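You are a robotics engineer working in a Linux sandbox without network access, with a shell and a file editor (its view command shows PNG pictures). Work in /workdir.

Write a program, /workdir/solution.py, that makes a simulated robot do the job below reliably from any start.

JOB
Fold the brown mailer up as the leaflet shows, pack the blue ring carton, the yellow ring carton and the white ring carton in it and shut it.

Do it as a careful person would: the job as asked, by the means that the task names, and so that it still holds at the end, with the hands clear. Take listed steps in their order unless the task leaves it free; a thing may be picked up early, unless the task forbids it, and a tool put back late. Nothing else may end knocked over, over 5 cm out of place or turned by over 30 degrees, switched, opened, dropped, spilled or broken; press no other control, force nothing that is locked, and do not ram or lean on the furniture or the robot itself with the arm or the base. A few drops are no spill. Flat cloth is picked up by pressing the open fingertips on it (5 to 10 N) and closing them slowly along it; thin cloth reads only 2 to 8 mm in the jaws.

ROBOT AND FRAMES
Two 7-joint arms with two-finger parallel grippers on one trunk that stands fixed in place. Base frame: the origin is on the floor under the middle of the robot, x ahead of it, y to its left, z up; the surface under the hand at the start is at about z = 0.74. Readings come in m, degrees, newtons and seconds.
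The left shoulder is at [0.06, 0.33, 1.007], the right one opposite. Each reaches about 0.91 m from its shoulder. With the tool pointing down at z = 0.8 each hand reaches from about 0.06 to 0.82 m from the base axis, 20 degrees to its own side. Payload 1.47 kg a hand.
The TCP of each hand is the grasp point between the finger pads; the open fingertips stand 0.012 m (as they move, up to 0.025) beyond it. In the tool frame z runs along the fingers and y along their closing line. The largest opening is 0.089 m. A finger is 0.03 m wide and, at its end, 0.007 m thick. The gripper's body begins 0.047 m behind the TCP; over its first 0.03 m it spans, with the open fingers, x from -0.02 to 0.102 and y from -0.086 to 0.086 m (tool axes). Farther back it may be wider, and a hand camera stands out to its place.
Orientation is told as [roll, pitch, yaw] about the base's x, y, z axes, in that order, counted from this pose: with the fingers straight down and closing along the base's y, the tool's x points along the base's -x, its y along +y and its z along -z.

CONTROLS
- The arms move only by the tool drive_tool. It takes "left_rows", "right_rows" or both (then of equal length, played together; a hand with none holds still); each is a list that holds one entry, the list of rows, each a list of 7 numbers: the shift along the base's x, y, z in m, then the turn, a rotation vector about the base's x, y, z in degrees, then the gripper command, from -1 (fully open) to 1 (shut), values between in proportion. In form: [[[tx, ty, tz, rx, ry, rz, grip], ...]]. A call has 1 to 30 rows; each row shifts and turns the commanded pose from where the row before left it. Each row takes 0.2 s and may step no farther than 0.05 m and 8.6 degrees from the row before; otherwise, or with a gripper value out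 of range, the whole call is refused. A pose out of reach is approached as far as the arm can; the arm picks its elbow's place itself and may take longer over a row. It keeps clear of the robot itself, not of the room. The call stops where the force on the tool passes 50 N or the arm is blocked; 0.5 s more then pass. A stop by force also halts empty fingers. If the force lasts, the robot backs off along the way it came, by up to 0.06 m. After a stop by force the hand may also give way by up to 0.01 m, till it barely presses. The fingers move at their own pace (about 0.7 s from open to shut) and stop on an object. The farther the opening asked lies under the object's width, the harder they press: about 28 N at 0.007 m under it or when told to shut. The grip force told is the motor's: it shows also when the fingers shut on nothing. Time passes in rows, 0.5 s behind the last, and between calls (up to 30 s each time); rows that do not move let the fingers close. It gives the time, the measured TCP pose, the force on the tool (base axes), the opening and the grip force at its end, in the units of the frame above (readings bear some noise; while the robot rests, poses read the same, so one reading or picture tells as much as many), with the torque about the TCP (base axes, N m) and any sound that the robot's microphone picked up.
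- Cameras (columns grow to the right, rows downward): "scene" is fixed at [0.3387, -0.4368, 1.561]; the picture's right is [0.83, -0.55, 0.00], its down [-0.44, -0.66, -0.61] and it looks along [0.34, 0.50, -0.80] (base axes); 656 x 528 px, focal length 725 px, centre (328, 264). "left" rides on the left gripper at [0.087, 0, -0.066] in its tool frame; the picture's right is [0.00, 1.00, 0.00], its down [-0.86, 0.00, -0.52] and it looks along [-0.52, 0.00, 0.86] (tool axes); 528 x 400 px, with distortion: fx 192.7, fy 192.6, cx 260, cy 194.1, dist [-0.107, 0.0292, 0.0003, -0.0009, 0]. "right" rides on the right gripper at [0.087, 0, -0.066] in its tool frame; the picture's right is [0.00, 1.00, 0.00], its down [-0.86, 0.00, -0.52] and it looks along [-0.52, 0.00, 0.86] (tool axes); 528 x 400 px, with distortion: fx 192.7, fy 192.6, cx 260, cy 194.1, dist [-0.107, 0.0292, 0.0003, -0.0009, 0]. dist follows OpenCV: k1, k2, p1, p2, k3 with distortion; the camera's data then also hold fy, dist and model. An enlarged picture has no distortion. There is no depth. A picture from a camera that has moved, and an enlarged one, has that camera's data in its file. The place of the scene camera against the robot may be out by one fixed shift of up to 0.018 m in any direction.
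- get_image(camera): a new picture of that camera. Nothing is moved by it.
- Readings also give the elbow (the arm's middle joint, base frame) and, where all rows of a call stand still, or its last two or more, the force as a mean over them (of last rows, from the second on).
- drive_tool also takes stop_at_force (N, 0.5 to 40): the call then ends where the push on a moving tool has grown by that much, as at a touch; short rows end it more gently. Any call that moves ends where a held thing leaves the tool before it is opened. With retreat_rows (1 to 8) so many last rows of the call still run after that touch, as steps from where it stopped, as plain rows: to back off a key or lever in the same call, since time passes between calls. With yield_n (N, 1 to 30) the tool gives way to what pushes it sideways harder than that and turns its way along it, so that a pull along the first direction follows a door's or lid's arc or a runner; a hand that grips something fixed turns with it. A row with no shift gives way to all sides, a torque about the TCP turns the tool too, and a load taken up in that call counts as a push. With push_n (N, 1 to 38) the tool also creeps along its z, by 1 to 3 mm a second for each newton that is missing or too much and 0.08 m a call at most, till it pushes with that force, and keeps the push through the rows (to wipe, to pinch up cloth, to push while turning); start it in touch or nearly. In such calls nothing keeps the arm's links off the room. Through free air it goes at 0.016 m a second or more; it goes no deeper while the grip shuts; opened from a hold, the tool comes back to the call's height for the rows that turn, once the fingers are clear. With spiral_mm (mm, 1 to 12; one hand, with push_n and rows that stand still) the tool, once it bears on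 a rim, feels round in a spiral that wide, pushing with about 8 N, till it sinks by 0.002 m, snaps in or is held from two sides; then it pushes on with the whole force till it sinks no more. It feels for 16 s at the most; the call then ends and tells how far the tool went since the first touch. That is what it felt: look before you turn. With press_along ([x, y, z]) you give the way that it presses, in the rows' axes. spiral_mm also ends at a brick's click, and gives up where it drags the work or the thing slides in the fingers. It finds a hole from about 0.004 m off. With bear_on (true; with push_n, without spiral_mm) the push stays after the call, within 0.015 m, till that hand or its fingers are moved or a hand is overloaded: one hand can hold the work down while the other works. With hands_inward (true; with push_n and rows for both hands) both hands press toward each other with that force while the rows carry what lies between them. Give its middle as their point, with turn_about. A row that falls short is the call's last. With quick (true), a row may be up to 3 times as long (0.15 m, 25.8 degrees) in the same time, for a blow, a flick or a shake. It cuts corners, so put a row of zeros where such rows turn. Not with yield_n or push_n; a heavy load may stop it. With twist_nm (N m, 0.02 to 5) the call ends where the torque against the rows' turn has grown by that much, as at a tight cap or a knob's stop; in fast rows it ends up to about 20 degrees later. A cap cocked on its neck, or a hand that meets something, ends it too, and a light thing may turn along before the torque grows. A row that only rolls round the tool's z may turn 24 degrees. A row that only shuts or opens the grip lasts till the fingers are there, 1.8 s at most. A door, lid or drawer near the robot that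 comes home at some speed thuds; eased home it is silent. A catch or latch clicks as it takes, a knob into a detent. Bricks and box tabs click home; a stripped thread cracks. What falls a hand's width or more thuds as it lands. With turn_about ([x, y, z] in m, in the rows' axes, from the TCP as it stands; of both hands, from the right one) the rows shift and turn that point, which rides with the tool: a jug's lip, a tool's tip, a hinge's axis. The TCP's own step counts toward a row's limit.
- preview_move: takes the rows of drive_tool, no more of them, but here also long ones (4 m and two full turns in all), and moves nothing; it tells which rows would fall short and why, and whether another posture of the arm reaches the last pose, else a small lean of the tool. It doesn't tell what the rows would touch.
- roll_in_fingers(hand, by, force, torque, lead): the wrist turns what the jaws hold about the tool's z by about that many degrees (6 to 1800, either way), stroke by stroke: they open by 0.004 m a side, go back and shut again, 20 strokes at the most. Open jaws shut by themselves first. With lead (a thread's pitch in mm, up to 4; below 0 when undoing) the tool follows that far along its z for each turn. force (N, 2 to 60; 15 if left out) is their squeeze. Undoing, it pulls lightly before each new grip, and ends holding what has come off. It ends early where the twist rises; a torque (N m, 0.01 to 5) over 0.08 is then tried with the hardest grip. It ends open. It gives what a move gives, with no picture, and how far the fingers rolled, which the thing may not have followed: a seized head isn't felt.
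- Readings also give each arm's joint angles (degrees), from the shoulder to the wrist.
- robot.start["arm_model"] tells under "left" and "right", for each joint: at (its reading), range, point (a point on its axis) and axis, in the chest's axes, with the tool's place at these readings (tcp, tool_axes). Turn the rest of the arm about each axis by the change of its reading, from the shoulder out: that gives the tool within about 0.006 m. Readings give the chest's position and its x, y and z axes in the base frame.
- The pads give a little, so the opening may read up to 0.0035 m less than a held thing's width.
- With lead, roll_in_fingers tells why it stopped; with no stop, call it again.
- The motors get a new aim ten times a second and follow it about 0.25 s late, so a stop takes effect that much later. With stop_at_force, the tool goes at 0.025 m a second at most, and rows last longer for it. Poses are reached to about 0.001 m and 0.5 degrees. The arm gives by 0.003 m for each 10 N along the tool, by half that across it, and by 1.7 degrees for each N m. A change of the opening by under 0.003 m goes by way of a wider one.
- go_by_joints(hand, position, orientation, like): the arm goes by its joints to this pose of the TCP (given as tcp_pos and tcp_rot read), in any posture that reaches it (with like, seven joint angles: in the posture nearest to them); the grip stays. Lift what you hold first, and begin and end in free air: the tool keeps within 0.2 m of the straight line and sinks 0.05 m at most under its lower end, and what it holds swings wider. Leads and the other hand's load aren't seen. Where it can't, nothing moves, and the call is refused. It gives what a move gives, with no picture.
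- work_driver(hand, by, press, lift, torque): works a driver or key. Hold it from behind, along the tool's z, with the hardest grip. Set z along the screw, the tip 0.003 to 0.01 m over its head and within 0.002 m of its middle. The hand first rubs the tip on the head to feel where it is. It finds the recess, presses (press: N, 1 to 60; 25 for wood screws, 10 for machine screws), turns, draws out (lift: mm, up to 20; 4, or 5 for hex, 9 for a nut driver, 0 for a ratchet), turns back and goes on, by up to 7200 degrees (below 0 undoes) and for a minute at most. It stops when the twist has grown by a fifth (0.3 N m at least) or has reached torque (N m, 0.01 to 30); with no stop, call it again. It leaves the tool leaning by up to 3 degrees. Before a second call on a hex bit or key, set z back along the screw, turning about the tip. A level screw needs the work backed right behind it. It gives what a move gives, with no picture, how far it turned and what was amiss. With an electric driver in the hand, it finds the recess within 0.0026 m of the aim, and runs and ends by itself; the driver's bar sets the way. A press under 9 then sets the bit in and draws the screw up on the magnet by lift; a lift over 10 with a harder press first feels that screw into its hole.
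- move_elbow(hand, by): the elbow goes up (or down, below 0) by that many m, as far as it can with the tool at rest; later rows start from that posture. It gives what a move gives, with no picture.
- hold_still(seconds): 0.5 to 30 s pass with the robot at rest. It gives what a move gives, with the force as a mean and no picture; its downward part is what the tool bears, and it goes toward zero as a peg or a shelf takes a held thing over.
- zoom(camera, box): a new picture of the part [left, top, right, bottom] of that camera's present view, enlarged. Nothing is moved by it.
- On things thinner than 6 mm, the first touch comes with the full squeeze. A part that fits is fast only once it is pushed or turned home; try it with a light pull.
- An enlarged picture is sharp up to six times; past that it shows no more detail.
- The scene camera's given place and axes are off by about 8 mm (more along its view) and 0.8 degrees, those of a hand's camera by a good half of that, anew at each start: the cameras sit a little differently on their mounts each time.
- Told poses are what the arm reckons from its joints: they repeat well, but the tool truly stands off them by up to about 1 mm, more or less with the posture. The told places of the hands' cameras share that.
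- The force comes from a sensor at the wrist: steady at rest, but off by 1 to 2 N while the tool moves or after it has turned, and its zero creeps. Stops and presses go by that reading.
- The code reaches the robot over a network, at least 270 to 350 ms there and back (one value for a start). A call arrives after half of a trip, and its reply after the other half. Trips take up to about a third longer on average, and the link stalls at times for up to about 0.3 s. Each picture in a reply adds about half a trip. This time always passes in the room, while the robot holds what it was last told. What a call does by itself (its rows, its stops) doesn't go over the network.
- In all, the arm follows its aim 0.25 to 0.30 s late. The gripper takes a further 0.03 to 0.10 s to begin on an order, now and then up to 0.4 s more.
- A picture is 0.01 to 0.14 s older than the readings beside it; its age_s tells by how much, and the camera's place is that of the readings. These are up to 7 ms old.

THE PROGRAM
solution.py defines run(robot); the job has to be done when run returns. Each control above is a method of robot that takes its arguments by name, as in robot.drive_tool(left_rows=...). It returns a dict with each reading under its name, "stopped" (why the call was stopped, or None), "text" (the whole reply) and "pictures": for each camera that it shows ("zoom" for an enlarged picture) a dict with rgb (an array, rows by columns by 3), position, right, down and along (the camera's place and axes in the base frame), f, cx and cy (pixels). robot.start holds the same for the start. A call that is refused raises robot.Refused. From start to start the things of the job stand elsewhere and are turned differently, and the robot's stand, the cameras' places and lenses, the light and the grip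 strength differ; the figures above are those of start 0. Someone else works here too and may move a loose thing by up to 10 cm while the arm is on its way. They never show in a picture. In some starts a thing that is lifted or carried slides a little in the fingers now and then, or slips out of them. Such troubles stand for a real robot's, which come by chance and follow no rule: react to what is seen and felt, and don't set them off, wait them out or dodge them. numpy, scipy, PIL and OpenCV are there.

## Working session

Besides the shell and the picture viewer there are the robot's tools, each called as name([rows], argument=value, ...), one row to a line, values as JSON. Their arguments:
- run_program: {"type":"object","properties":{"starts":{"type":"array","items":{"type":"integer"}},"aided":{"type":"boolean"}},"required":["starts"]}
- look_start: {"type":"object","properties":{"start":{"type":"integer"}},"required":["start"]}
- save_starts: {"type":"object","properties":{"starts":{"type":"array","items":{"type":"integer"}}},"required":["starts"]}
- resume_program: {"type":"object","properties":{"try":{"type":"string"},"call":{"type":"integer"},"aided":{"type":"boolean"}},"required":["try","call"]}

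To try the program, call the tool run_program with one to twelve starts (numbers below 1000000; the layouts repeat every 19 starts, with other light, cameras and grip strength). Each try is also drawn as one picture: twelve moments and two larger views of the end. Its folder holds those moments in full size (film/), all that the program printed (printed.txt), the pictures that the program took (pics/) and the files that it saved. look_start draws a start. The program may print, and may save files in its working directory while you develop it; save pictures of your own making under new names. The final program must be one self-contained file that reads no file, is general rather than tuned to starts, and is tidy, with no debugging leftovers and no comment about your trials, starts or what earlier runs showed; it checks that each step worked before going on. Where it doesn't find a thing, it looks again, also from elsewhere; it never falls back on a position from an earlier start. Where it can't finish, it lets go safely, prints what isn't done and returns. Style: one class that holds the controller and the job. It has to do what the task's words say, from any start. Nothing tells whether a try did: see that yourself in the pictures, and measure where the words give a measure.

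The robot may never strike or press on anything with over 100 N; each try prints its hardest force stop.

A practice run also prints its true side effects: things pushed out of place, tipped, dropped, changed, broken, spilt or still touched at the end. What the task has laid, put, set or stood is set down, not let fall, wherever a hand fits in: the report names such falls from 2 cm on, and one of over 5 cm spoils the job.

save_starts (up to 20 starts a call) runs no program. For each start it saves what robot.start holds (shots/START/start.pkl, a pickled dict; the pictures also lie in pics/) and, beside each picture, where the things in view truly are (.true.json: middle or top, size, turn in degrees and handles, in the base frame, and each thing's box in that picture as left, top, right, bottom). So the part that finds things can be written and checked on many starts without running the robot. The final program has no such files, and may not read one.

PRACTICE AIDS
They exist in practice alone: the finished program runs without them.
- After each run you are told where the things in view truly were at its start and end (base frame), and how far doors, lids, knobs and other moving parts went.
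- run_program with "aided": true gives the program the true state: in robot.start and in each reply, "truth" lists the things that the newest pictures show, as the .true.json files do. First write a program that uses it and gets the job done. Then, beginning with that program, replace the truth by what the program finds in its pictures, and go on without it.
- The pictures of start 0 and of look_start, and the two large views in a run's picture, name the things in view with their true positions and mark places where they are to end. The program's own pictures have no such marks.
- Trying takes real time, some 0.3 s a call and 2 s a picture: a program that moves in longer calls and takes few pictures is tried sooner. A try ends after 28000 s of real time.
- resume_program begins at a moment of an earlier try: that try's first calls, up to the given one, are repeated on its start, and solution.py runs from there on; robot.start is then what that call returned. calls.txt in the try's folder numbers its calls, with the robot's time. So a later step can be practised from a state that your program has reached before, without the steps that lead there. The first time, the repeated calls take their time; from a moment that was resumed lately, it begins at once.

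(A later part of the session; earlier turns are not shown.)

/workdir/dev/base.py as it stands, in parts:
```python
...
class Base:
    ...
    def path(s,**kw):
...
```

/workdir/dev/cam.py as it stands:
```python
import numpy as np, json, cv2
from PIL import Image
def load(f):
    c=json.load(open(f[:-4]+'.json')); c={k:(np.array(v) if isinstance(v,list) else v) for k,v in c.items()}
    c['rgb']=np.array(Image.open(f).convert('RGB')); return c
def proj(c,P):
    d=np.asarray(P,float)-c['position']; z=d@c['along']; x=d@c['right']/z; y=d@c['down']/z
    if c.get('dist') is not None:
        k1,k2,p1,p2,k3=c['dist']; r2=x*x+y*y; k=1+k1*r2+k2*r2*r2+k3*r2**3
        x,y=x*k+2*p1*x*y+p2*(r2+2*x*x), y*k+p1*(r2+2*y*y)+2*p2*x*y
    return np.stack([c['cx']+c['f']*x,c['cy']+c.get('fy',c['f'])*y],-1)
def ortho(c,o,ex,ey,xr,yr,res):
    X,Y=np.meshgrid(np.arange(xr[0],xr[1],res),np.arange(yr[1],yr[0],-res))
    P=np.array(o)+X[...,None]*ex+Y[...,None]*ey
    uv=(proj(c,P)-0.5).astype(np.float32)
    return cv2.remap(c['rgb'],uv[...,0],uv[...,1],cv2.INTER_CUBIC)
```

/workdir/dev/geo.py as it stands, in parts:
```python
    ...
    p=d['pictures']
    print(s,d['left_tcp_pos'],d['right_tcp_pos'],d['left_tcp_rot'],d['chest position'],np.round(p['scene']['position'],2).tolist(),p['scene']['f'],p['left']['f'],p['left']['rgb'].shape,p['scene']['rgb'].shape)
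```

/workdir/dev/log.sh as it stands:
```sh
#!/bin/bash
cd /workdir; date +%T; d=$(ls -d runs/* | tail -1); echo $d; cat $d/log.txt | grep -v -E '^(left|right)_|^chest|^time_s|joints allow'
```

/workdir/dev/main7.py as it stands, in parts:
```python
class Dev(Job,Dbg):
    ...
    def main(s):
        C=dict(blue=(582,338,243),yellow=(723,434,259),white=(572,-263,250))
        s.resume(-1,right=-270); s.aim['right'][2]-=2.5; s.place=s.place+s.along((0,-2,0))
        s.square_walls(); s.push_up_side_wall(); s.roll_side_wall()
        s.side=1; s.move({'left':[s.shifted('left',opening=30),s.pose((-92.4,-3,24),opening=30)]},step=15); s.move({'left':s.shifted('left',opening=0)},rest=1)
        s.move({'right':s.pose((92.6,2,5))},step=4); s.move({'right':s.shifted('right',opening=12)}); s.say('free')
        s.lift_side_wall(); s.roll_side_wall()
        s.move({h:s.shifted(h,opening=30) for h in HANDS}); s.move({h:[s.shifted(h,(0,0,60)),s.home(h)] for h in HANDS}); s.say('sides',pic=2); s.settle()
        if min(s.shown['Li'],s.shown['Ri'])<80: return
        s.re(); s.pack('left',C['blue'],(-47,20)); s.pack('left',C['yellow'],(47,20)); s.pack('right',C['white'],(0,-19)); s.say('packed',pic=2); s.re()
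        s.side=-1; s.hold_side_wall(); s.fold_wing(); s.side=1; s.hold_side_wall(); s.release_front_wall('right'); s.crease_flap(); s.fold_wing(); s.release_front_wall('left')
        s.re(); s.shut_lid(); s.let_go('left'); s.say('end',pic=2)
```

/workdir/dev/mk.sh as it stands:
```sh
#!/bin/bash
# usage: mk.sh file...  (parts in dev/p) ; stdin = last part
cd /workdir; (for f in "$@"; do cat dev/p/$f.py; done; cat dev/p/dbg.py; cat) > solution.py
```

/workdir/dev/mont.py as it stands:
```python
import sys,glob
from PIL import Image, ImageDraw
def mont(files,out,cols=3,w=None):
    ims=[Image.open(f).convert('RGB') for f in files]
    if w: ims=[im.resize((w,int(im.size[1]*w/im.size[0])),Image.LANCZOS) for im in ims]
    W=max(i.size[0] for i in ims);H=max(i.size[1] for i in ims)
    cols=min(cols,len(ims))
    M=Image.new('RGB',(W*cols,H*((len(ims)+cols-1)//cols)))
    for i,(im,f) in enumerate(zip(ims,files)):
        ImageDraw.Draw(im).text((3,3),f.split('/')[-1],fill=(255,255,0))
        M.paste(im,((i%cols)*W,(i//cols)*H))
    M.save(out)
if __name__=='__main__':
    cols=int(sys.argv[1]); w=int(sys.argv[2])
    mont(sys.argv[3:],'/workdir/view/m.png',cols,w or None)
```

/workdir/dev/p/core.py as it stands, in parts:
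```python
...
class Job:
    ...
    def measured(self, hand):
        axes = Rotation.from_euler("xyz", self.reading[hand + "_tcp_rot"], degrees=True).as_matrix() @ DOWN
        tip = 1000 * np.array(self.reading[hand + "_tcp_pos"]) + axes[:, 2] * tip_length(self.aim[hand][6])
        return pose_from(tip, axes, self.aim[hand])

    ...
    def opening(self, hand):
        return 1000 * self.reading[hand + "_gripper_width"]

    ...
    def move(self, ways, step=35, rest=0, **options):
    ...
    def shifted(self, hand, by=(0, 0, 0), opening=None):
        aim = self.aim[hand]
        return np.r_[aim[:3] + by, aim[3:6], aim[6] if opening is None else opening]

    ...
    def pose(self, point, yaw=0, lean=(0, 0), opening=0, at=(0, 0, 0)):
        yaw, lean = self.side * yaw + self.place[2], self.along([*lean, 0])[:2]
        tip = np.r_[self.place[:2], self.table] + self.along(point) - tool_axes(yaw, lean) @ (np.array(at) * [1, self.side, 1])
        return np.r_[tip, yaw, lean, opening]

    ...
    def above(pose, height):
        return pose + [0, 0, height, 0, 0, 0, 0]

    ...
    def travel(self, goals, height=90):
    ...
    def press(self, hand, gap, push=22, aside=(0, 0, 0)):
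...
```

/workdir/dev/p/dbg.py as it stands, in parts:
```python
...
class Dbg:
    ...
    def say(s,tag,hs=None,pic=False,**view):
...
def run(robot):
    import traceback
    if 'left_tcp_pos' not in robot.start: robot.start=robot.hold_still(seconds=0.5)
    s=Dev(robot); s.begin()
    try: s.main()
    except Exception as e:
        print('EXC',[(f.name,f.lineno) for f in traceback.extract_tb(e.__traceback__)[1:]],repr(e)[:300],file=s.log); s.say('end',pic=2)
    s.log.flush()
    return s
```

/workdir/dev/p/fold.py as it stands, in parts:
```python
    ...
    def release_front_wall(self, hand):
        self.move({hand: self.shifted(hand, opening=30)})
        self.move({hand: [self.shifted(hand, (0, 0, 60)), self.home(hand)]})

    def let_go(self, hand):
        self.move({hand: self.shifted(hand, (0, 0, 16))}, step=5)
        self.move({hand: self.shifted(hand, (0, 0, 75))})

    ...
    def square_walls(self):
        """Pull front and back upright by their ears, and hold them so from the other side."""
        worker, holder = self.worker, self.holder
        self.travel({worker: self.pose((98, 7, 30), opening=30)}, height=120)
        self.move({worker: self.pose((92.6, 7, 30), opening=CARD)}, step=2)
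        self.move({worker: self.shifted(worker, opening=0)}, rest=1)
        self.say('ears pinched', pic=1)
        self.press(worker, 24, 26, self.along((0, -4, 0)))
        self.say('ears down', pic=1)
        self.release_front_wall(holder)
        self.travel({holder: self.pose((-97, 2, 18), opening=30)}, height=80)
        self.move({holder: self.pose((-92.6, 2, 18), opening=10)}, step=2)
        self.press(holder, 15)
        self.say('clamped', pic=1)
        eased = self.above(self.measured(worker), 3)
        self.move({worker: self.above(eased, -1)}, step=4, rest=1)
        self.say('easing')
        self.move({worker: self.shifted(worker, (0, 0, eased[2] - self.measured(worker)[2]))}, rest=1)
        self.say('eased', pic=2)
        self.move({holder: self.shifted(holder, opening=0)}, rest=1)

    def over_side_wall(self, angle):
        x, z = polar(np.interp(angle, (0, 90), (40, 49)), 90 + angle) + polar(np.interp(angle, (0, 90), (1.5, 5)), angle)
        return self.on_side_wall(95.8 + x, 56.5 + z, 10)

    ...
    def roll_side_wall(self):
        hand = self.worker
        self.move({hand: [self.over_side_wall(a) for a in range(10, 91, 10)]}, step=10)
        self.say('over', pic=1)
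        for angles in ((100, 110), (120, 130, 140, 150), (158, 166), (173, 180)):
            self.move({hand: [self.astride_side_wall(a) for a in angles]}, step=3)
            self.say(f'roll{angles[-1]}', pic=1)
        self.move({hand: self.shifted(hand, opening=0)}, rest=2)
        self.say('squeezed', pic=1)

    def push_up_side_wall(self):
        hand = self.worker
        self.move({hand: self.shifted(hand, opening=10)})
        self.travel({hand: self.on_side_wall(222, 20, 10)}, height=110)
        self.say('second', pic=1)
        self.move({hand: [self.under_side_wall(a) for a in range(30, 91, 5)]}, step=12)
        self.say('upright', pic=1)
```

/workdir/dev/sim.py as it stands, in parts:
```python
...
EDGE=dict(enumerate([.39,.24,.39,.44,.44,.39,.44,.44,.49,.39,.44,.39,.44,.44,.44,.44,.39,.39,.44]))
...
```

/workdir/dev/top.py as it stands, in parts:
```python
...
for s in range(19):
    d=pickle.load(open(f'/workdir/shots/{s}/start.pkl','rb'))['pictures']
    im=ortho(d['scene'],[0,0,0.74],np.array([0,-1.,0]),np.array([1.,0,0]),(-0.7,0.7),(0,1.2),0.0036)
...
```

resume_program(try="028_start16", call=79, aided=true)

```text
start 16: the program ran to its end; ended at 287 s after 50 calls; force stops 0; side effects: mailer is still touched; mailer right front ear is still touched; mailer right back ear is still touched; mailer right side is still touched; mailer left inner is still touched; picture: runs/032_start16/film.png
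truly, at the start (base frame, m): brown mailer middle [0.498, 0.074, 0.741], turned -91.0 degrees; blue ring carton middle [0.582, 0.338, 0.754], turned 153.0 degrees; brown mailer inside top [0.502, 0.074, 0.743], turned -91.0 degrees; yellow ring carton middle [0.723, 0.434, 0.754], turned 169.0 degrees; white ring carton middle [0.572, -0.263, 0.754], turned 160.0 degrees; brown mailer left inner wall middle [0.5, 0.259, 0.741], turned to 0.0 degrees (shut 90.0, open 0.0); brown mailer right inner wall middle [0.495, -0.111, 0.741], turned to 0.0 degrees (shut 90.0, open 0.0); brown mailer left wall top middle [0.5, 0.228, 0.741], turned to 0.0 degrees (shut 90.0, open 0.0); brown mailer right wall top middle [0.496, -0.08, 0.741], turned to 0.0 degrees (shut 90.0, open 0.0); brown mailer left front ear middle [0.416, 0.193, 0.741], turned to -0.0 degrees (shut 90.0, open 0.0); brown mailer right front ear middle [0.412, -0.042, 0.741], turned to -0.0 degrees (shut 90.0, open 0.0); brown mailer right outer wall middle [0.496, -0.049, 0.741], turned to -0.0 degrees (shut 90.0, open 0.0); brown mailer left outer wall middle [0.499, 0.198, 0.741], turned to -0.0 degrees (shut 90.0, open 0.0); brown mailer right back ear middle [0.58, -0.045, 0.741], turned to 0.0 degrees (shut 90.0, open 0.0); brown mailer left back ear middle [0.583, 0.191, 0.741], turned to 0.0 degrees (shut 90.0, open 0.0); steel flask middle [0.615, 0.555, 0.807], turned -90.0 degrees
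truly, at the end (base frame, m): brown mailer middle [0.456, 0.074, 0.741], turned -88.0 degrees; blue ring carton middle [0.582, 0.338, 0.754], turned 153.0 degrees; brown mailer inside top [0.46, 0.074, 0.743], turned -88.0 degrees; yellow ring carton middle [0.723, 0.434, 0.754], turned 169.0 degrees; white ring carton middle [0.572, -0.263, 0.754], turned 160.0 degrees; brown mailer left inner wall middle [0.454, 0.159, 0.773], turned to 108.1 degrees (shut 90.0, open 0.0); brown mailer left wall top middle [0.454, 0.168, 0.798], turned to 60.3 degrees (shut 90.0, open 0.0); brown mailer left outer wall middle [0.454, 0.17, 0.769], turned to 89.3 degrees (shut 90.0, open 0.0); brown mailer right back ear middle [0.49, -0.017, 0.767], turned to 90.2 degrees (shut 90.0, open 0.0); brown mailer right front ear middle [0.427, -0.019, 0.767], turned to 90.1 degrees (shut 90.0, open 0.0); brown mailer right outer wall middle [0.46, -0.049, 0.742], turned to 0.1 degrees (shut 90.0, open 0.0); brown mailer left front ear middle [0.422, 0.166, 0.767], turned to 89.5 degrees (shut 90.0, open 0.0); brown mailer right wall top middle [0.46, -0.08, 0.742], turned to 0.0 degrees (shut 90.0, open 0.0); brown mailer left lid wing middle [0.521, 0.181, 0.853], turned to -1.2 degrees (shut 90.0, open 0.0); brown mailer right inner wall middle [0.461, -0.11, 0.742], turned to -0.0 degrees (shut 90.0, open 0.0); brown mailer back wall middle [0.513, 0.076, 0.769], turned to 91.5 degrees (shut 90.0, open 0.0)
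truly, parts that move: brown mailer left inner wall turns from 90 (shut) to 0 (open) degrees: 0 at the start, 0 to 117.7 on the way, 108.1 at the end; brown mailer right inner wall turns from 90 (shut) to 0 (open) degrees: 0 at the start, 0 to 0 on the way, -0 at the end; brown mailer left wall top turns from 90 (shut) to 0 (open) degrees: 0 at the start, 0 to 69.4 on the way, 60.3 at the end; brown mailer right wall top turns from 90 (shut) to 0 (open) degrees: 0 at the start, 0 to 0 on the way, 0 at the end; brown mailer left front ear turns from 90 (shut) to 0 (open) degrees: -0 at the start, -0 to 90.6 on the way, 89.5 at the end; brown mailer right front ear turns from 90 (shut) to 0 (open) degrees: -0 at the start, -0 to 90.3 on the way, 90.1 at the end; brown mailer right outer wall turns from 90 (shut) to 0 (open) degrees: -0 at the start, -0 to 1.5 on the way, 0.1 at the end; brown mailer left outer wall turns from 90 (shut) to 0 (open) degrees: -0 at the start, -0 to 90.5 on the way, 89.3 at the end
```

```bash
/workdir/dev/log.sh | cut -c1-260
```

```text
06:42:21
runs/032_start16
roll110 t244 L(-77 -2 41)f(1 2 5)w57.2 R(91 2 3)f(1 -1 19)w3.3 M(-1.0 1.0 1.0)0.0/0 Lt=69 Li=38 
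roll150 t246 L(-81 -3 17)f(-1 1 2)w33.2 R(91 2 3)f(1 -1 19)w3.3 M(-1.0 1.0 1.0)0.0/0 F=92 Li=81 
roll166 t248 L(-88 -3 14)f(-2 1 3)w20.9 R(91 2 3)f(1 -1 19)w3.3 M(-1.0 1.0 1.0)0.0/0 Li=97 
roll180 t249 L(-93 -3 13)f(-1 1 2)w9.7 R(91 2 3)f(1 -1 19)w3.3 M(-1.0 1.0 1.0)0.0/0 Li=112 
squeezed t251 L(-93 -3 14)f(-1 2 1)w9.2 R(91 2 3)f(1 -0 19)w3.3 M(-1.0 1.0 1.0)0.0/0 
pressed t255 L(-93 -3 13)f(-1 4 24)w9.2 R(91 2 3)f(1 -0 19)w3.3 M(-1.0 1.0 1.0)0.0/0 
unloaded t258 L(-94 -4 13)f(-0 2 -0)w9.2 R(91 2 3)f(1 -1 19)w3.3 M(-1.0 1.0 1.0)0.0/0 
lean in t260 L(-95 -3 15)f(-7 -1 6)w13.2 R(91 2 3)f(2 -1 19)w3.3 M(-1.0 1.0 3.0)0.0/1 Li=111 Ro=1 
straight t262 L(-94 -3 14)f(2 0 -0)w9.2 R(91 2 3)f(2 -1 19)w3.3 M(-1.0 1.0 2.0)0.0/0 Lt=64 Li=116 
loose t263 L(-93 -4 14)f(1 -0 -1)w12.3 R(91 2 3)f(1 -0 19)w3.3 M(-1.0 1.0 2.0)0.0/0 Lt=62 Li=115 Ro=0 
tight t266 L(-93 -4 14)f(-1 1 -0)w9.2 R(91 2 3)f(1 -0 19)w3.3 M(-1.0 1.0 2.0)0.0/0 Li=117 
slid t268 L(-94 -3 10)f(-2 -1 7)w9.2 R(91 2 3)f(1 -0 19)w3.3 M(-1.0 1.0 1.0)0.0/0 
leaned t274 L(-93 21 27)f(1 -1 3)w9.9 R(91 2 3)f(1 -0 18)w3.3 M(-1.0 1.0 1.0)-1.0/0 Lt=61 Rw=8 
palm t276 L(-93 22 24)f(1 1 3)w9.9 R(91 2 3)f(1 -0 19)w3.3 M(-1.0 1.0 1.0)-1.0/0 B=92 
palm t277 L(-93 21 20)f(0 -0 3)w9.9 R(91 2 3)f(1 0 18)w3.3 M(-1.0 1.0 1.0)-1.0/0 
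palm t279 L(-93 22 18)f(0 -0 6)w9.9 R(91 2 3)f(1 0 19)w3.3 M(-1.0 1.0 1.0)-1.0/0 Lt=62 
palm t280 L(-93 21 17)f(-0 -1 10)w9.9 R(91 2 3)f(1 0 18)w3.3 M(-1.0 1.0 1.0)-1.0/0 Lt=68 Li=111 
palm t282 L(-93 21 16)f(-2 -3 18)w9.9 R(91 2 3)f(1 0 18)w3.3 M(-1.0 1.0 1.0)-1.0/0 
palm t283 L(-93 21 16)f(-3 -4 24)w10.3 R(91 2 3)f(1 1 18)w3.3 M(-1.0 1.0 1.0)-1.0/0 Lt=69 Li=110 
open t286 L(-93 22 23)f(1 1 2)w24.4 R(91 2 3)f(1 -0 18)w3.3 M(-1.0 1.0 1.0)0.0/0 Lo=89 Lt=60 Li=108 
```

```bash
cd /workdir/runs/032_start16; ls pics | grep png; python3 -c "
from PIL import Image; import glob
r=sorted(glob.glob('pics/*right.png'))[-2]; l=sorted(glob.glob('pics/*left.png'))[-1]
M=Image.new('RGB',(1584,600)); M.paste(Image.open(l).resize((792,600),Image.LANCZOS),(0,0)); M.paste(Image.open(r).resize((792,600),Image.LANCZOS),(792,0)); M.save('/workdir/view/m.png')"
```

```text
137_scene.png
138_zoom.png
143_right.png
144_left.png
151_zoom.png
161_zoom.png
162_right.png
```

View /workdir/view/m.png

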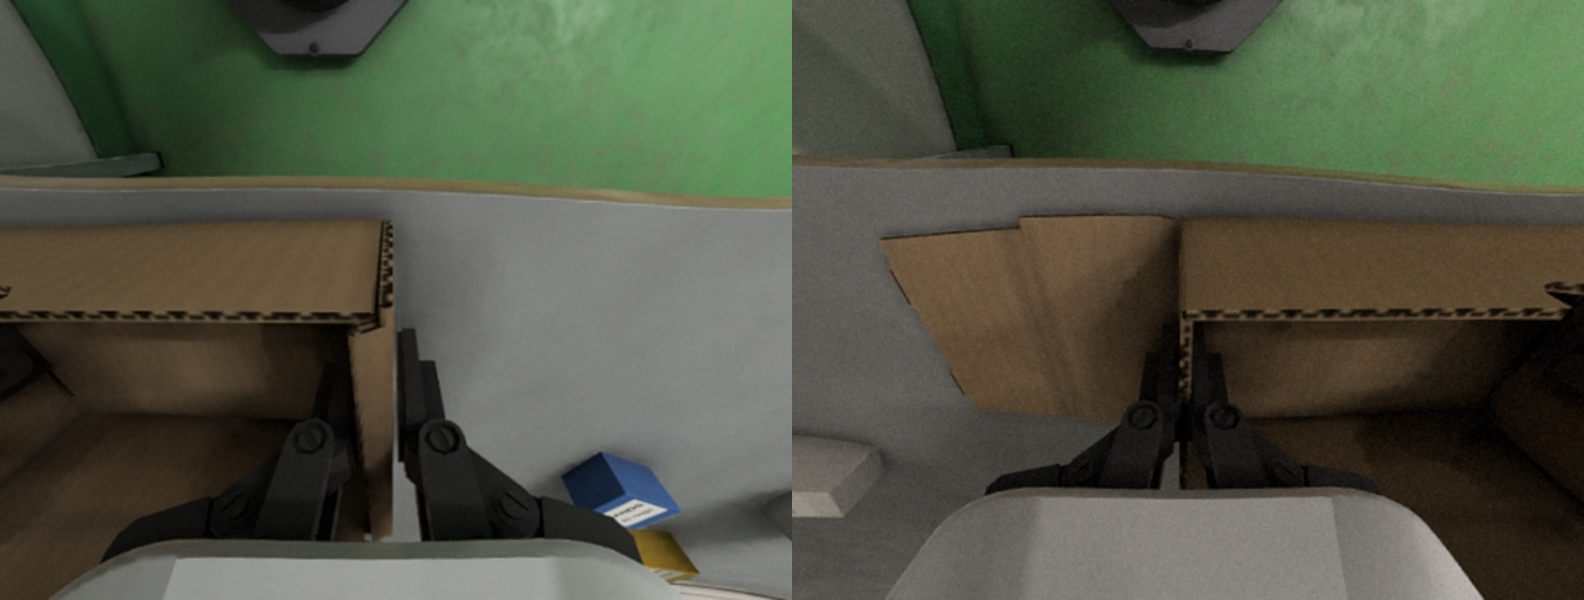

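```bash
cd /workdir/dev; python3 - <<'E'
p='p/fold.py'; s=open(p).read()
a=s.index("        self.release_front_wall(holder)\n"); b=s.index("    def over_side_wall")
s=s[:a]+'''        self.move({holder: self.shifted(holder, opening=30)})
        self.travel({holder: self.pose((5, 0, 9), 270, (-12, 0), 30, at=(-14, 0, 0))}, height=70)
        self.press(holder, 6, 26)
        self.say('base held', pic=1)
        eased = self.above(self.measured(worker), 3.8)
        self.move({worker: eased}, step=4, rest=1)
        for _ in range(3):
            self.say('easing')
            missing = eased[2] - self.measured(worker)[2]
            if missing > 0.4:
                self.move({worker: self.shifted(worker, (0, 0, missing))}, rest=1)
        self.say('eased', pic=2)
        self.let_go(holder)
        self.travel({holder: self.pose((-97, 2, 18), opening=30)}, height=80)
        self.move({holder: self.pose((-92.6, 2, 18), opening=10)}, step=2)
        self.press(holder, 15)
        self.move({holder: self.shifted(holder, opening=0)}, rest=1)
        self.say('clamped', pic=2)

'''+s[b:]
s=s.replace("""        self.say('squeezed', pic=1)
""","""        self.say('squeezed', pic=1)
        for _ in range(4):
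            if self.opening(hand) < 11:
                break
            self.move({hand: [self.pose((92.4, -3, 16), 0, (lean, 0)) for lean in (4, 8, 4, 0, -3, 0)]}, rest=2)
            self.say('rocked')
        self.move({hand: self.shifted(hand, opening=12)})
        self.move({hand: [self.pose((92.4, 10, 34), 0, (0, -35), 12), self.pose((92.4, 28, 23), 0, (0, -35), 9.5)]}, step=6)
        self.say('leaned')
        self.press(hand, 8, 24)
        self.say('seated', pic=2)
        self.move({hand: self.pose((92.4, 28, 23), 0, (0, -35), 9.5)}, step=6)
        self.move({hand: [self.pose((92.4, 10, 34), 0, (0, -35), 30), self.pose((92.4, -3, 24), opening=30)]}, step=10)
        self.say('let')
""")
open(p,'w').write(s)
p='main7.py'; s=open(p).read()
s=s.replace("s.side=1; s.move({'left':[s.shifted('left',opening=30),s.pose((-92.4,-3,24),opening=30)]},step=15); ","if s.shown['Lt']<80: return\n        s.side=1; ")
open(p,'w').write(s)
E
./mk.sh core fold lid < main7.py
```

```text
(no output)
```

resume_program(try="028_start16", call=79, aided=true)

```text
start 16: the program ran to its end; ended at 543 s after 173 calls; force stops 0; side effects: none; picture: runs/033_start16/film.png
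truly, at the start (base frame, m): brown mailer middle [0.498, 0.074, 0.741], turned -91.0 degrees; blue ring carton middle [0.582, 0.338, 0.754], turned 153.0 degrees; brown mailer inside top [0.502, 0.074, 0.743], turned -91.0 degrees; yellow ring carton middle [0.723, 0.434, 0.754], turned 169.0 degrees; white ring carton middle [0.572, -0.263, 0.754], turned 160.0 degrees; brown mailer left inner wall middle [0.5, 0.259, 0.741], turned to 0.0 degrees (shut 90.0, open 0.0); brown mailer right inner wall middle [0.495, -0.111, 0.741], turned to 0.0 degrees (shut 90.0, open 0.0); brown mailer left wall top middle [0.5, 0.228, 0.741], turned to 0.0 degrees (shut 90.0, open 0.0); brown mailer right wall top middle [0.496, -0.08, 0.741], turned to 0.0 degrees (shut 90.0, open 0.0); brown mailer left front ear middle [0.416, 0.193, 0.741], turned to -0.0 degrees (shut 90.0, open 0.0); brown mailer right front ear middle [0.412, -0.042, 0.741], turned to -0.0 degrees (shut 90.0, open 0.0); brown mailer right outer wall middle [0.496, -0.049, 0.741], turned to -0.0 degrees (shut 90.0, open 0.0); brown mailer left outer wall middle [0.499, 0.198, 0.741], turned to -0.0 degrees (shut 90.0, open 0.0); brown mailer right back ear middle [0.58, -0.045, 0.741], turned to 0.0 degrees (shut 90.0, open 0.0); brown mailer left back ear middle [0.583, 0.191, 0.741], turned to 0.0 degrees (shut 90.0, open 0.0); steel flask middle [0.615, 0.555, 0.807], turned -90.0 degrees
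truly, at the end (base frame, m): brown mailer middle [0.428, 0.078, 0.741], turned -98.0 degrees; blue ring carton middle [0.456, 0.123, 0.757], turned 81.0 degrees; brown mailer inside top [0.432, 0.078, 0.743], turned -98.0 degrees; white ring carton middle [0.409, 0.081, 0.757], turned -99.0 degrees; brown mailer lid middle [0.428, 0.078, 0.795], turned to 90.5 degrees (shut 90.0, open 0.0); brown mailer right wall top middle [0.414, -0.014, 0.797], turned to 88.9 degrees (shut 90.0, open 0.0); brown mailer tuck flap middle [0.373, 0.086, 0.769], turned to 88.8 degrees (shut 90.0, open 0.0); brown mailer front wall middle [0.368, 0.087, 0.769], turned to 84.9 degrees (shut 90.0, open 0.0); brown mailer right lid wing middle [0.415, -0.005, 0.774], turned to 91.3 degrees (shut 90.0, open 0.0); brown mailer right front ear middle [0.38, -0.008, 0.77], turned to 89.5 degrees (shut 90.0, open 0.0); brown mailer right inner wall middle [0.415, -0.01, 0.77], turned to 90.4 degrees (shut 90.0, open 0.0); brown mailer right outer wall middle [0.413, -0.017, 0.769], turned to 89.5 degrees (shut 90.0, open 0.0); brown mailer back wall middle [0.484, 0.07, 0.769], turned to 91.4 degrees (shut 90.0, open 0.0); brown mailer right back ear middle [0.445, -0.018, 0.767], turned to 89.5 degrees (shut 90.0, open 0.0); brown mailer left wall top middle [0.441, 0.17, 0.797], turned to 88.0 degrees (shut 90.0, open 0.0); brown mailer left lid wing middle [0.44, 0.161, 0.774], turned to 91.2 degrees (shut 90.0, open 0.0)
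truly, parts that move: brown mailer left inner wall turns from 90 (shut) to 0 (open) degrees: 0 at the start, 0 to 107.2 on the way, 91.3 at the end; brown mailer right inner wall turns from 90 (shut) to 0 (open) degrees: 0 at the start, 0 to 109.4 on the way, 90.4 at the end; brown mailer left wall top turns from 90 (shut) to 0 (open) degrees: 0 at the start, 0 to 96.5 on the way, 88 at the end; brown mailer right wall top turns from 90 (shut) to 0 (open) degrees: 0 at the start, 0 to 97.2 on the way, 88.9 at the end; brown mailer left front ear turns from 90 (shut) to 0 (open) degrees: -0 at the start, -0 to 90 on the way, 89.4 at the end; brown mailer right front ear turns from 90 (shut) to 0 (open) degrees: -0 at the start, -0 to 90 on the way, 89.5 at the end; brown mailer right outer wall turns from 90 (shut) to 0 (open) degrees: -0 at the start, -0 to 90.4 on the way, 89.5 at the end; brown mailer left outer wall turns from 90 (shut) to 0 (open) degrees: -0 at the start, -0 to 90.4 on the way, 89.5 at the end
```

```bash
/workdir/dev/log.sh | cut -c1-260
```

```text
07:01:13
runs/033_start16
ears down t202 L(-93 4 3)f(-1 -4 25)w3.3 R(56 -56 24)f(-1 0 3)w3.3 M(-0.0 2.0 1.0)-1.0/0 B=92 Lo=13 
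base held t210 L(-93 4 3)f(-0 -1 21)w3.3 R(7 -1 5)f(1 -8 28)w31.9 M(0.0 3.0 1.0)0.0/0 lid=-26 
easing t212 L(-93 4 5)f(2 2 -3)w3.3 R(7 -0 6)f(1 -7 28)w31.7 M(0.0 3.0 1.0)0.0/0 F=87 B=90 lid=-18 Lo=23 
easing t213 L(-93 4 6)f(2 3 -5)w3.3 R(7 -0 6)f(0 -7 28)w31.7 M(0.0 3.0 1.0)0.0/0 F=86 B=88 lid=-16 
easing t215 L(-93 4 7)f(2 3 -5)w3.3 R(7 -0 6)f(0 -6 28)w31.7 M(0.0 3.0 1.0)0.0/0 
eased t216 L(-93 4 7)f(2 3 -6)w3.3 R(7 0 6)f(0 -6 28)w31.7 M(0.0 3.0 1.0)0.0/0 
lost hold t220 L(-94 4 10)f(-0 -1 -0)w3.3 R(12 -3 24)f(2 -1 3)w29.9 M(0.1 4.0 4.0)0.0/0 F=85 B=88 
clamped t244 L(-93 5 9)f(-1 1 -2)w3.3 R(91 2 3)f(1 -1 19)w2.9 M(-0.9 4.0 2.0)0.0/1 Lbe=90 Rfe=90 Rbe=90 
second t249 L(-258 -3 14)f(0 0 0)w60.1 R(92 2 3)f(0 -2 19)w2.9 M(-0.9 4.0 2.0)0.0/0 Rw=8 
upright t253 L(-140 -3 84)f(-1 0 0)w60.1 R(92 2 3)f(1 -2 19)w2.9 M(-0.9 4.0 2.0)0.0/0 Lbe=89 Lo=86 Lt=4 Li=4 
over t256 L(-84 -3 56)f(-1 1 2)w60.7 R(92 2 3)f(0 -2 19)w2.9 M(-0.9 4.0 1.0)0.0/0 Lbe=90 Lo=90 Lt=73 Li=12 
roll110 t258 L(-77 -3 40)f(-0 0 2)w55.7 R(92 2 3)f(0 -2 19)w2.9 M(-0.9 4.0 1.0)0.0/0 Lt=95 Li=11 
roll150 t260 L(-82 -2 18)f(-1 0 3)w32.8 R(92 3 3)f(0 -1 19)w2.9 M(-0.9 5.0 1.0)0.0/0 Lt=96 Li=51 
roll166 t263 L(-86 -2 16)f(-1 -1 8)w24.0 R(92 3 3)f(0 -1 19)w2.9 M(-0.9 5.0 1.0)0.0/0 Lo=89 Li=64 
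roll180 t264 L(-89 -2 17)f(3 -2 10)w19.1 R(92 3 3)f(1 -2 19)w2.9 M(-0.9 5.0 1.0)0.0/0 Lt=83 Li=83 
squeezed t265 L(-89 -2 17)f(1 -2 10)w19.1 R(92 3 3)f(-0 -1 19)w2.9 M(-0.9 5.0 1.0)0.0/0 Li=84 
rocked t268 L(-94 -3 17)f(-3 -0 3)w9.2 R(92 3 3)f(1 -2 19)w2.9 M(-0.9 4.0 1.0)0.0/0 Lt=73 Li=107 
leaned t272 L(-93 27 23)f(-1 -2 2)w9.9 R(92 3 3)f(1 -1 19)w2.9 M(-0.9 6.0 1.0)-1.0/0 Lt=84 Li=96  [heard: click, click] <heard:click, click>
seated t275 L(-93 28 14)f(-2 -1 26)w9.9 R(92 3 3)f(0 -0 18)w2.9 M(-0.9 6.0 1.0)-1.0/0 Lt=91 Li=90 
let t279 L(-93 -3 24)f(-0 0 0)w29.9 R(92 3 3)f(1 -1 19)w2.9 M(-0.9 5.0 2.0)0.0/0 Lt=90 
free t284 L(-93 -3 24)f(-1 -0 2)w9.7 R(92 1 5)f(0 -0 0)w12.1 M(0.1 6.0 2.0)0.0/0 Rfe=85 Rbe=85 
tilted t288 L(-96 -3 26)f(-0 0 -0)w9.7 R(264 -3 5)f(0 -0 -0)w60.1 M(-0.9 6.0 15.0)0.0/7 
preload t290 L(-98 -3 26)f(-4 0 -1)w9.7 R(250 -3 8)f(4 -0 0)w59.2 M(-2.9 6.1 13.0)0.0/6 Ro=2 
half t292 L(-93 -2 24)f(-1 0 3)w9.7 R(211 -3 54)f(1 0 -1)w60.1 M(0.2 7.0 3.0)0.0/1 Lo=90 Ro=38 Rt=10 Ri=9 
upright t295 L(-93 -3 24)f(-1 1 2)w9.7 R(140 -3 84)f(1 -0 -0)w60.1 M(0.1 6.0 2.0)0.0/1 Rfe=89 Rbe=89 Ro=84 Rt=7 Ri=6 
over t298 L(-93 -3 24)f(-2 -0 3)w9.7 R(82 -3 56)f(2 0 2)w60.7 M(-0.9 6.0 2.0)0.0/0 Rfe=90 Rbe=90 Ro=90 Rt=72 Ri=12 
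roll110 t300 L(-93 -3 24)f(-2 -1 6)w9.7 R(77 -3 40)f(1 -0 2)w55.7 M(-0.8 7.0 1.0)0.0/0 Rt=94 Ri=13 
roll150 t302 L(-93 -3 24)f(-0 -0 4)w9.7 R(81 -3 17)f(-1 -1 2)w32.8 M(0.1 6.0 2.0)0.0/0 Rt=97 Ri=50 
roll166 t304 L(-93 -2 24)f(-2 0 3)w9.7 R(85 -2 16)f(-0 -1 6)w23.5 M(-0.8 7.0 1.0)0.0/0 Ro=89 Rt=96 Ri=64 
roll180 t305 L(-92 -3 24)f(1 1 0)w9.7 R(88 -2 17)f(-2 -0 5)w18.7 M(0.2 7.0 1.0)0.0/0 Lo=90 Rt=82 Ri=85 
squeezed t307 L(-94 -2 24)f(-2 1 1)w9.7 R(92 -2 17)f(1 -1 8)w9.2 M(-0.8 7.0 1.0)0.0/0 Ro=90 Rt=71 Ri=109 
leaned t312 L(-93 -2 24)f(-1 1 2)w9.7 R(92 27 23)f(-1 -2 1)w10.3 M(-0.8 8.0 2.0)1.0/0 Rt=84 Ri=96  [heard: click, click]
seated t316 L(-93 -3 24)f(0 0 1)w9.7 R(92 27 13)f(-1 -2 26)w10.3 M(0.2 7.0 1.0)0.0/0 Rt=90 Ri=89 
let t320 L(-93 -3 24)f(-1 -1 5)w9.7 R(92 -3 23)f(0 -0 0)w30.4 M(0.2 7.0 2.0)0.0/0 
sides t324 L(-202 -23 140)f(-0 0 0)w29.7 R(198 -37 139)f(0 -0 -0)w30.4 M(0.2 7.0 1.0)0.0/0 
grasped t333 L(-250 123 10)f(-2 2 -1)w38.1 R(198 -44 139)f(0 -0 0)w30.4 M(0.0 0.0 1.0)0.0/0 
lifted t334 L(-251 124 79)f(-2 2 -1)w38.1 R(198 -44 139)f(-0 -0 0)w30.4 M(0.0 0.0 1.0)0.0/0 
set t341 L(-48 8 11)f(0 0 -1)w38.1 R(198 -44 139)f(-0 -0 -0)w30.4 M(0.0 0.0 1.0)0.0/0 
grasped t354 L(-340 271 11)f(-2 2 0)w38.1 R(198 -44 139)f(-0 0 0)w30.4 M(0.0 0.0 1.0)0.0/0 
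lifted t356 L(-340 272 79)f(-2 2 -1)w38.1 R(198 -44 139)f(-0 -0 -0)w30.4 M(0.0 0.0 1.0)0.0/0 
set t364 L(48 9 13)f(0 0 0)w38.1 R(198 -44 139)f(-0 0 -0)w30.4 M(0.0 0.0 1.0)0.0/0 
grasped t377 L(-201 -23 140)f(0 0 0)w44.4 R(329 102 11)f(1 -2 0)w38.1 M(0.0 0.0 1.0)0.0/0 
lifted t378 L(-201 -23 140)f(-0 0 -0)w44.4 R(329 103 80)f(1 -2 -1)w38.1 M(0.0 0.0 1.0)0.0/0 
set t387 L(-201 -23 140)f(0 -0 0)w44.4 R(-0 -31 13)f(0 -0 0)w38.1 M(0.0 0.0 1.0)0.0/0 
packed t390 L(-201 -23 140)f(-0 0 -0)w44.4 R(199 -38 140)f(-0 -0 0)w44.4 M(0.0 0.0 1.0)0.0/0 
side held t396 L(-201 -23 140)f(-0 -0 -0)w44.4 R(93 -28 35)f(1 -1 4)w9.7 M(0.0 0.0 1.0)0.0/0 Ri=90 
twisted t413 L(-88 50 129)f(-4 4 1)w3.3 R(92 -28 35)f(1 -1 6)w9.7 M(0.0 0.0 2.0)0.0/0 lid=-14 Lw=84 
behind t422 L(-136 87 100)f(-2 2 -0)w42.0 R(92 -28 35)f(0 -1 5)w9.7 M(0.0 0.0 1.0)0.0/0 Lw=42 
wing t423 L(-122 76 104)f(-2 2 -0)w42.0 R(92 -28 35)f(0 -1 5)w9.7 M(0.0 0.0 1.0)0.0/0 Lw=45 
wing t424 L(-110 71 106)f(-3 2 -0)w42.0 R(92 -28 35)f(0 -1 6)w9.7 M(0.0 0.0 1.0)0.0/0 Lw=65 
wing t426 L(-95 72 106)f(-4 2 -1)w42.0 R(93 -28 35)f(-0 -1 4)w9.7 M(0.0 1.0 2.0)0.0/0 Lw=91 
in t428 L(-67 69 106)f(-5 2 -0)w18.5 R(93 -28 35)f(1 -0 6)w9.7 M(1.0 1.0 2.0)0.0/0 Lw=148 
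flat t429 L(-67 73 105)f(-4 3 -0)w6.8 R(93 -28 35)f(2 -1 7)w9.7 M(1.0 -0.0 2.0)0.0/0 Lw=172 
wing done t432 L(-139 66 108)f(-2 2 -1)w41.6 R(93 -28 35)f(1 -1 5)w9.7 M(1.0 1.0 1.0)0.0/0 Lw=91 
side held t442 L(-93 -28 35)f(-2 -1 5)w9.7 R(92 -28 35)f(-1 1 5)w9.7 M(0.0 1.0 1.0)0.0/0 Li=91 
flap t457 L(-92 -27 35)f(-1 -1 5)w9.7 R(40 100 187)f(-0 -1 1)w2.9 M(0.0 1.0 1.0)0.0/0 
bent t461 L(-92 -27 34)f(2 3 4)w9.7 R(40 68 165)f(1 -1 3)w2.9 M(0.1 3.0 1.0)0.0/0 lid=-13 tuck=103 Rt=89 
flap done t467 L(-92 -27 35)f(0 1 5)w9.7 R(62 49 217)f(2 -1 1)w29.9 M(0.1 2.0 1.0)0.0/0 tuck=54 
twisted t479 L(-93 -28 34)f(1 0 6)w9.7 R(88 50 129)f(3 -3 -0)w3.3 M(0.0 1.0 2.0)0.0/0 lid=-14 Rw=84 
behind t487 L(-93 -28 34)f(0 -1 6)w9.7 R(136 87 101)f(2 -2 -1)w42.0 M(0.0 0.0 1.0)0.0/0 Rw=42 
wing t489 L(-93 -28 34)f(-0 -1 6)w9.7 R(123 75 105)f(3 -1 -1)w42.0 M(0.0 0.0 1.0)0.0/0 Rw=45 
wing t490 L(-93 -28 34)f(-0 -0 6)w9.7 R(111 71 106)f(3 -2 -1)w42.0 M(0.0 0.0 1.0)0.0/0 Rw=64 
wing t492 L(-93 -28 34)f(0 -0 5)w9.7 R(95 71 106)f(5 -2 0)w42.0 M(0.0 1.0 1.0)0.0/0 Rw=90 
in t494 L(-94 -28 34)f(-1 -0 6)w9.7 R(69 70 107)f(6 -1 -1)w18.5 M(-1.0 1.0 2.0)0.0/0 Rw=145 
flat t495 L(-94 -28 34)f(-2 -1 6)w9.7 R(68 73 106)f(5 -0 -1)w6.4 M(-1.0 0.0 1.0)0.0/0 lid=-13 Rw=172 
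wing done t498 L(-94 -28 34)f(-1 -1 7)w9.7 R(140 66 108)f(2 -2 -1)w41.6 M(-1.0 0.0 1.0)0.0/0 Rw=91 
over t513 L(-214 100 43)f(-3 3 -1)w80.1 R(11 121 188)f(1 -2 1)w29.7 M(0.0 0.0 1.0)0.0/0 lid=-16 Lt=88 
wings in t518 L(-214 100 43)f(-4 3 -0)w80.1 R(10 -28 143)f(1 -1 3)w29.9 M(0.0 0.0 1.0)0.0/0 lid=37 tuck=70 
backed t523 L(-8 76 33)f(-4 3 -1)w80.1 R(11 -37 128)f(1 -3 3)w29.9 M(0.0 0.0 1.0)0.0/0 B=91 lid=46 tuck=68 
tuck t524 L(-9 76 33)f(-3 3 -0)w80.1 R(11 -30 119)f(2 -4 3)w40.5 M(-1.0 1.0 1.0)0.0/0 tuck=86 
tuck t526 L(-9 76 33)f(-4 4 -1)w80.1 R(11 -20 113)f(2 -5 3)w50.8 M(-0.9 3.0 1.0)1.0/0 lid=48 tuck=95 
tuck t527 L(-9 76 33)f(-3 4 -0)w80.1 R(11 -15 106)f(3 -5 4)w60.5 M(-0.9 3.0 1.0)1.0/0 lid=51 tuck=102 
tuck t530 L(-9 76 33)f(-4 4 -0)w80.3 R(11 -14 93)f(2 -5 3)w71.3 M(-0.9 4.0 1.0)1.0/0 lid=58 
tuck t531 L(-9 76 33)f(-4 5 -1)w80.3 R(11 -17 77)f(2 -5 2)w71.3 M(-0.9 4.0 1.0)1.0/0 lid=67 tuck=100 
tucked t533 L(-9 76 33)f(-4 6 -1)w80.1 R(11 -17 71)f(3 -4 8)w68.4 M(-0.9 4.0 1.0)1.0/0 lid=71 tuck=98 
lost hold t534 L(-8 75 33)f(-3 3 -0)w80.1 R(12 -23 70)f(2 -3 0)w66.0 M(-1.0 -1.0 1.0)0.0/0 lid=74 
pressed t537 L(-8 76 34)f(-4 3 -0)w80.1 R(9 -69 59)f(1 -1 5)w66.4 M(-5.2 -33.8 1.0)-10.0/0 lid=90 tuck=89 
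shut t538 L(-8 76 34)f(-3 3 -1)w80.1 R(10 -70 106)f(2 -2 0)w66.0 M(-5.2 -33.8 1.0)-10.0/0 
end t542 L(-9 77 125)f(-4 3 -0)w80.1 R(10 -69 106)f(1 -2 0)w66.0 M(-5.2 -33.8 1.0)-10.0/0 
```

```bash
cd /workdir/runs/033_start16; cp ../../solution.py ../../dev/first_success.py; ls pics | grep png | tr '\n' ' '; python3 ../../dev/mont.py 3 520 $(ls pics/*zoom*.png | sed -n '6p;8p;12p;17p;19p;$p')
```

```text
122_scene.png 123_zoom.png 136_zoom.png 152_zoom.png 175_zoom.png 181_zoom.png 182_zoom.png 213_zoom.png 214_zoom.png 225_zoom.png 235_zoom.png 251_zoom.png 260_zoom.png 269_zoom.png 273_zoom.png 280_zoom.png 286_zoom.png 294_zoom.png 297_zoom.png 
```

View /workdir/view/m.png

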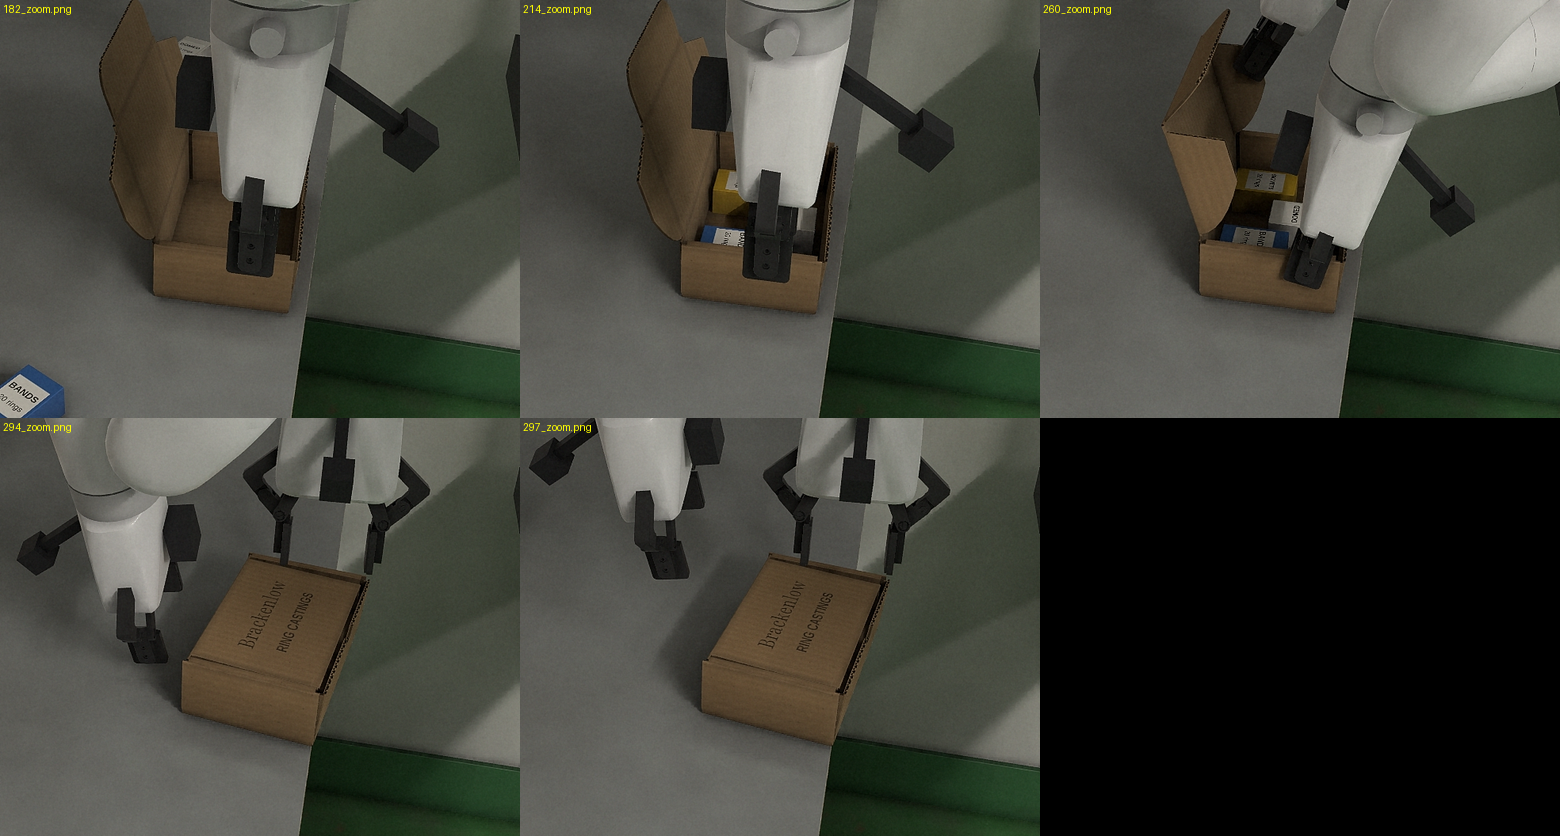

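```bash
cd /workdir/dev; cat wide.py; python3 - <<'E'
import sys; sys.path.insert(0,'.')
from cam import *; from tr import things; from sim import EDGE
import pickle
ims=[]
for s in range(19):
    st=pickle.load(open(f'/workdir/shots/{s}/start.pkl','rb'))
    c=load(f'/workdir/shots/{s}/pics/000_scene.png')
    print(s,np.round(st['left_tcp_pos'],2),np.round(st['right_tcp_pos'],2),np.round(c['position'],2),np.round(c['along'],2),round(c['f']))
    o=ortho(c,[0,0,.74],np.array([0,-1,0]),np.array([1,0,0]),(-.9,.7),(.15,1.2),.004)
    cv2.putText(o,str(s),(5,20),0,.7,(255,255,0),2); ims.append(o)
ims.append(ims[0]*0)
Image.fromarray(np.vstack([np.hstack(ims[i:i+4]) for i in range(0,20,4)])).save('/workdir/view/m.png')
E
```

```text
"""how far right the arm's links stood at the end of each call of a run"""
import sys,glob; sys.path.insert(0,'/workdir/dev')
from sim import *
d=sys.argv[1] if len(sys.argv)>1 else sorted(glob.glob('/workdir/runs/*'))[-1]
st=pickle.load(open('/workdir/shots/16/start.pkl','rb')); a=Arm(st['arm_model']['right']); last=None
for i,l in enumerate(open(d+'/rec.txt')):
    p,r,q=eval(l)[1]; a.q=np.radians(q); w=min(min(x[1],y[1])-rr for x,y,rr in a.caps())
    if last is None or abs(np.array(q)-last).max()>25: print(i,np.round(p,2),np.round(r),np.round(q),f'{w:.3f}'); last=q
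0 [0.48 0.29 1.01] [ 0.38 -0.11  1.07] [ 0.34 -0.44  1.56] [ 0.34  0.5  -0.8 ] 725
1 [0.4  0.23 1.07] [ 0.46 -0.08  1.02] [-0.04  0.39  1.53] [ 0.45 -0.48 -0.75] 610
2 [0.43 0.17 1.01] [ 0.53 -0.33  0.98] [0.11 0.99 2.17] [ 0.23 -0.57 -0.79] 725
3 [0.39 0.25 1.05] [ 0.46 -0.06  1.01] [0.36 0.58 1.61] [ 0.21 -0.53 -0.82] 490
4 [0.38 0.1  1.07] [ 0.43 -0.32  1.02] [0.32 0.63 1.43] [ 0.25 -0.71 -0.66] 580
5 [0.43 0.32 1.03] [ 0.6  -0.17  0.98] [ 0.17 -0.27  1.59] [ 0.4   0.38 -0.83] 522
6 [0.4  0.23 1.07] [ 0.45 -0.1   1.  ] [0.43 0.72 1.39] [ 0.22 -0.75 -0.63] 597
7 [0.45 0.46 1.02] [ 0.46 -0.03  0.98] [ 0.5  -0.34  1.57] [ 0.12  0.58 -0.81] 532
8 [0.46 0.27 1.  ] [ 0.45 -0.12  0.97] [ 0.27 -0.43  1.57] [ 0.33  0.49 -0.81] 558
9 [0.43 0.16 1.04] [ 0.42 -0.19  1.06] [0.47 0.77 1.37] [ 0.   -0.82 -0.57] 582
10 [0.38 0.27 1.07] [ 0.45 -0.09  1.05] [0.37 0.81 1.4 ] [ 0.29 -0.77 -0.57] 641
11 [0.46 0.66 0.99] [ 0.43 -0.26  1.02] [0.22 0.65 1.7 ] [ 0.34 -0.62 -0.71] 725
12 [0.4  0.23 1.08] [ 0.53 -0.09  1.02] [0.45 0.64 1.49] [ 0.2  -0.65 -0.73] 506
13 [0.42 0.19 1.04] [ 0.42 -0.19  1.05] [0.44 0.52 1.5 ] [ 0.33 -0.6  -0.73] 595
14 [0.37 0.28 1.08] [ 0.45 -0.13  1.01] [0.18 0.61 1.85] [ 0.32 -0.49 -0.81] 725
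15 [0.4  0.24 1.04] [ 0.44 -0.15  1.04] [0.06 0.93 2.11] [ 0.34 -0.56 -0.75] 725
16 [0.42 0.33 1.04] [ 0.44 -0.13  1.06] [0.39 0.83 1.32] [ 0.19 -0.83 -0.52] 650
17 [0.43 0.17 1.04] [ 0.41 -0.21  1.05] [0.38 0.54 1.47] [ 0.26 -0.65 -0.71] 553
18 [0.4  0.23 1.07] [ 0.45 -0.11  0.99] [0.4  0.71 1.43] [ 0.24 -0.72 -0.66] 599
```

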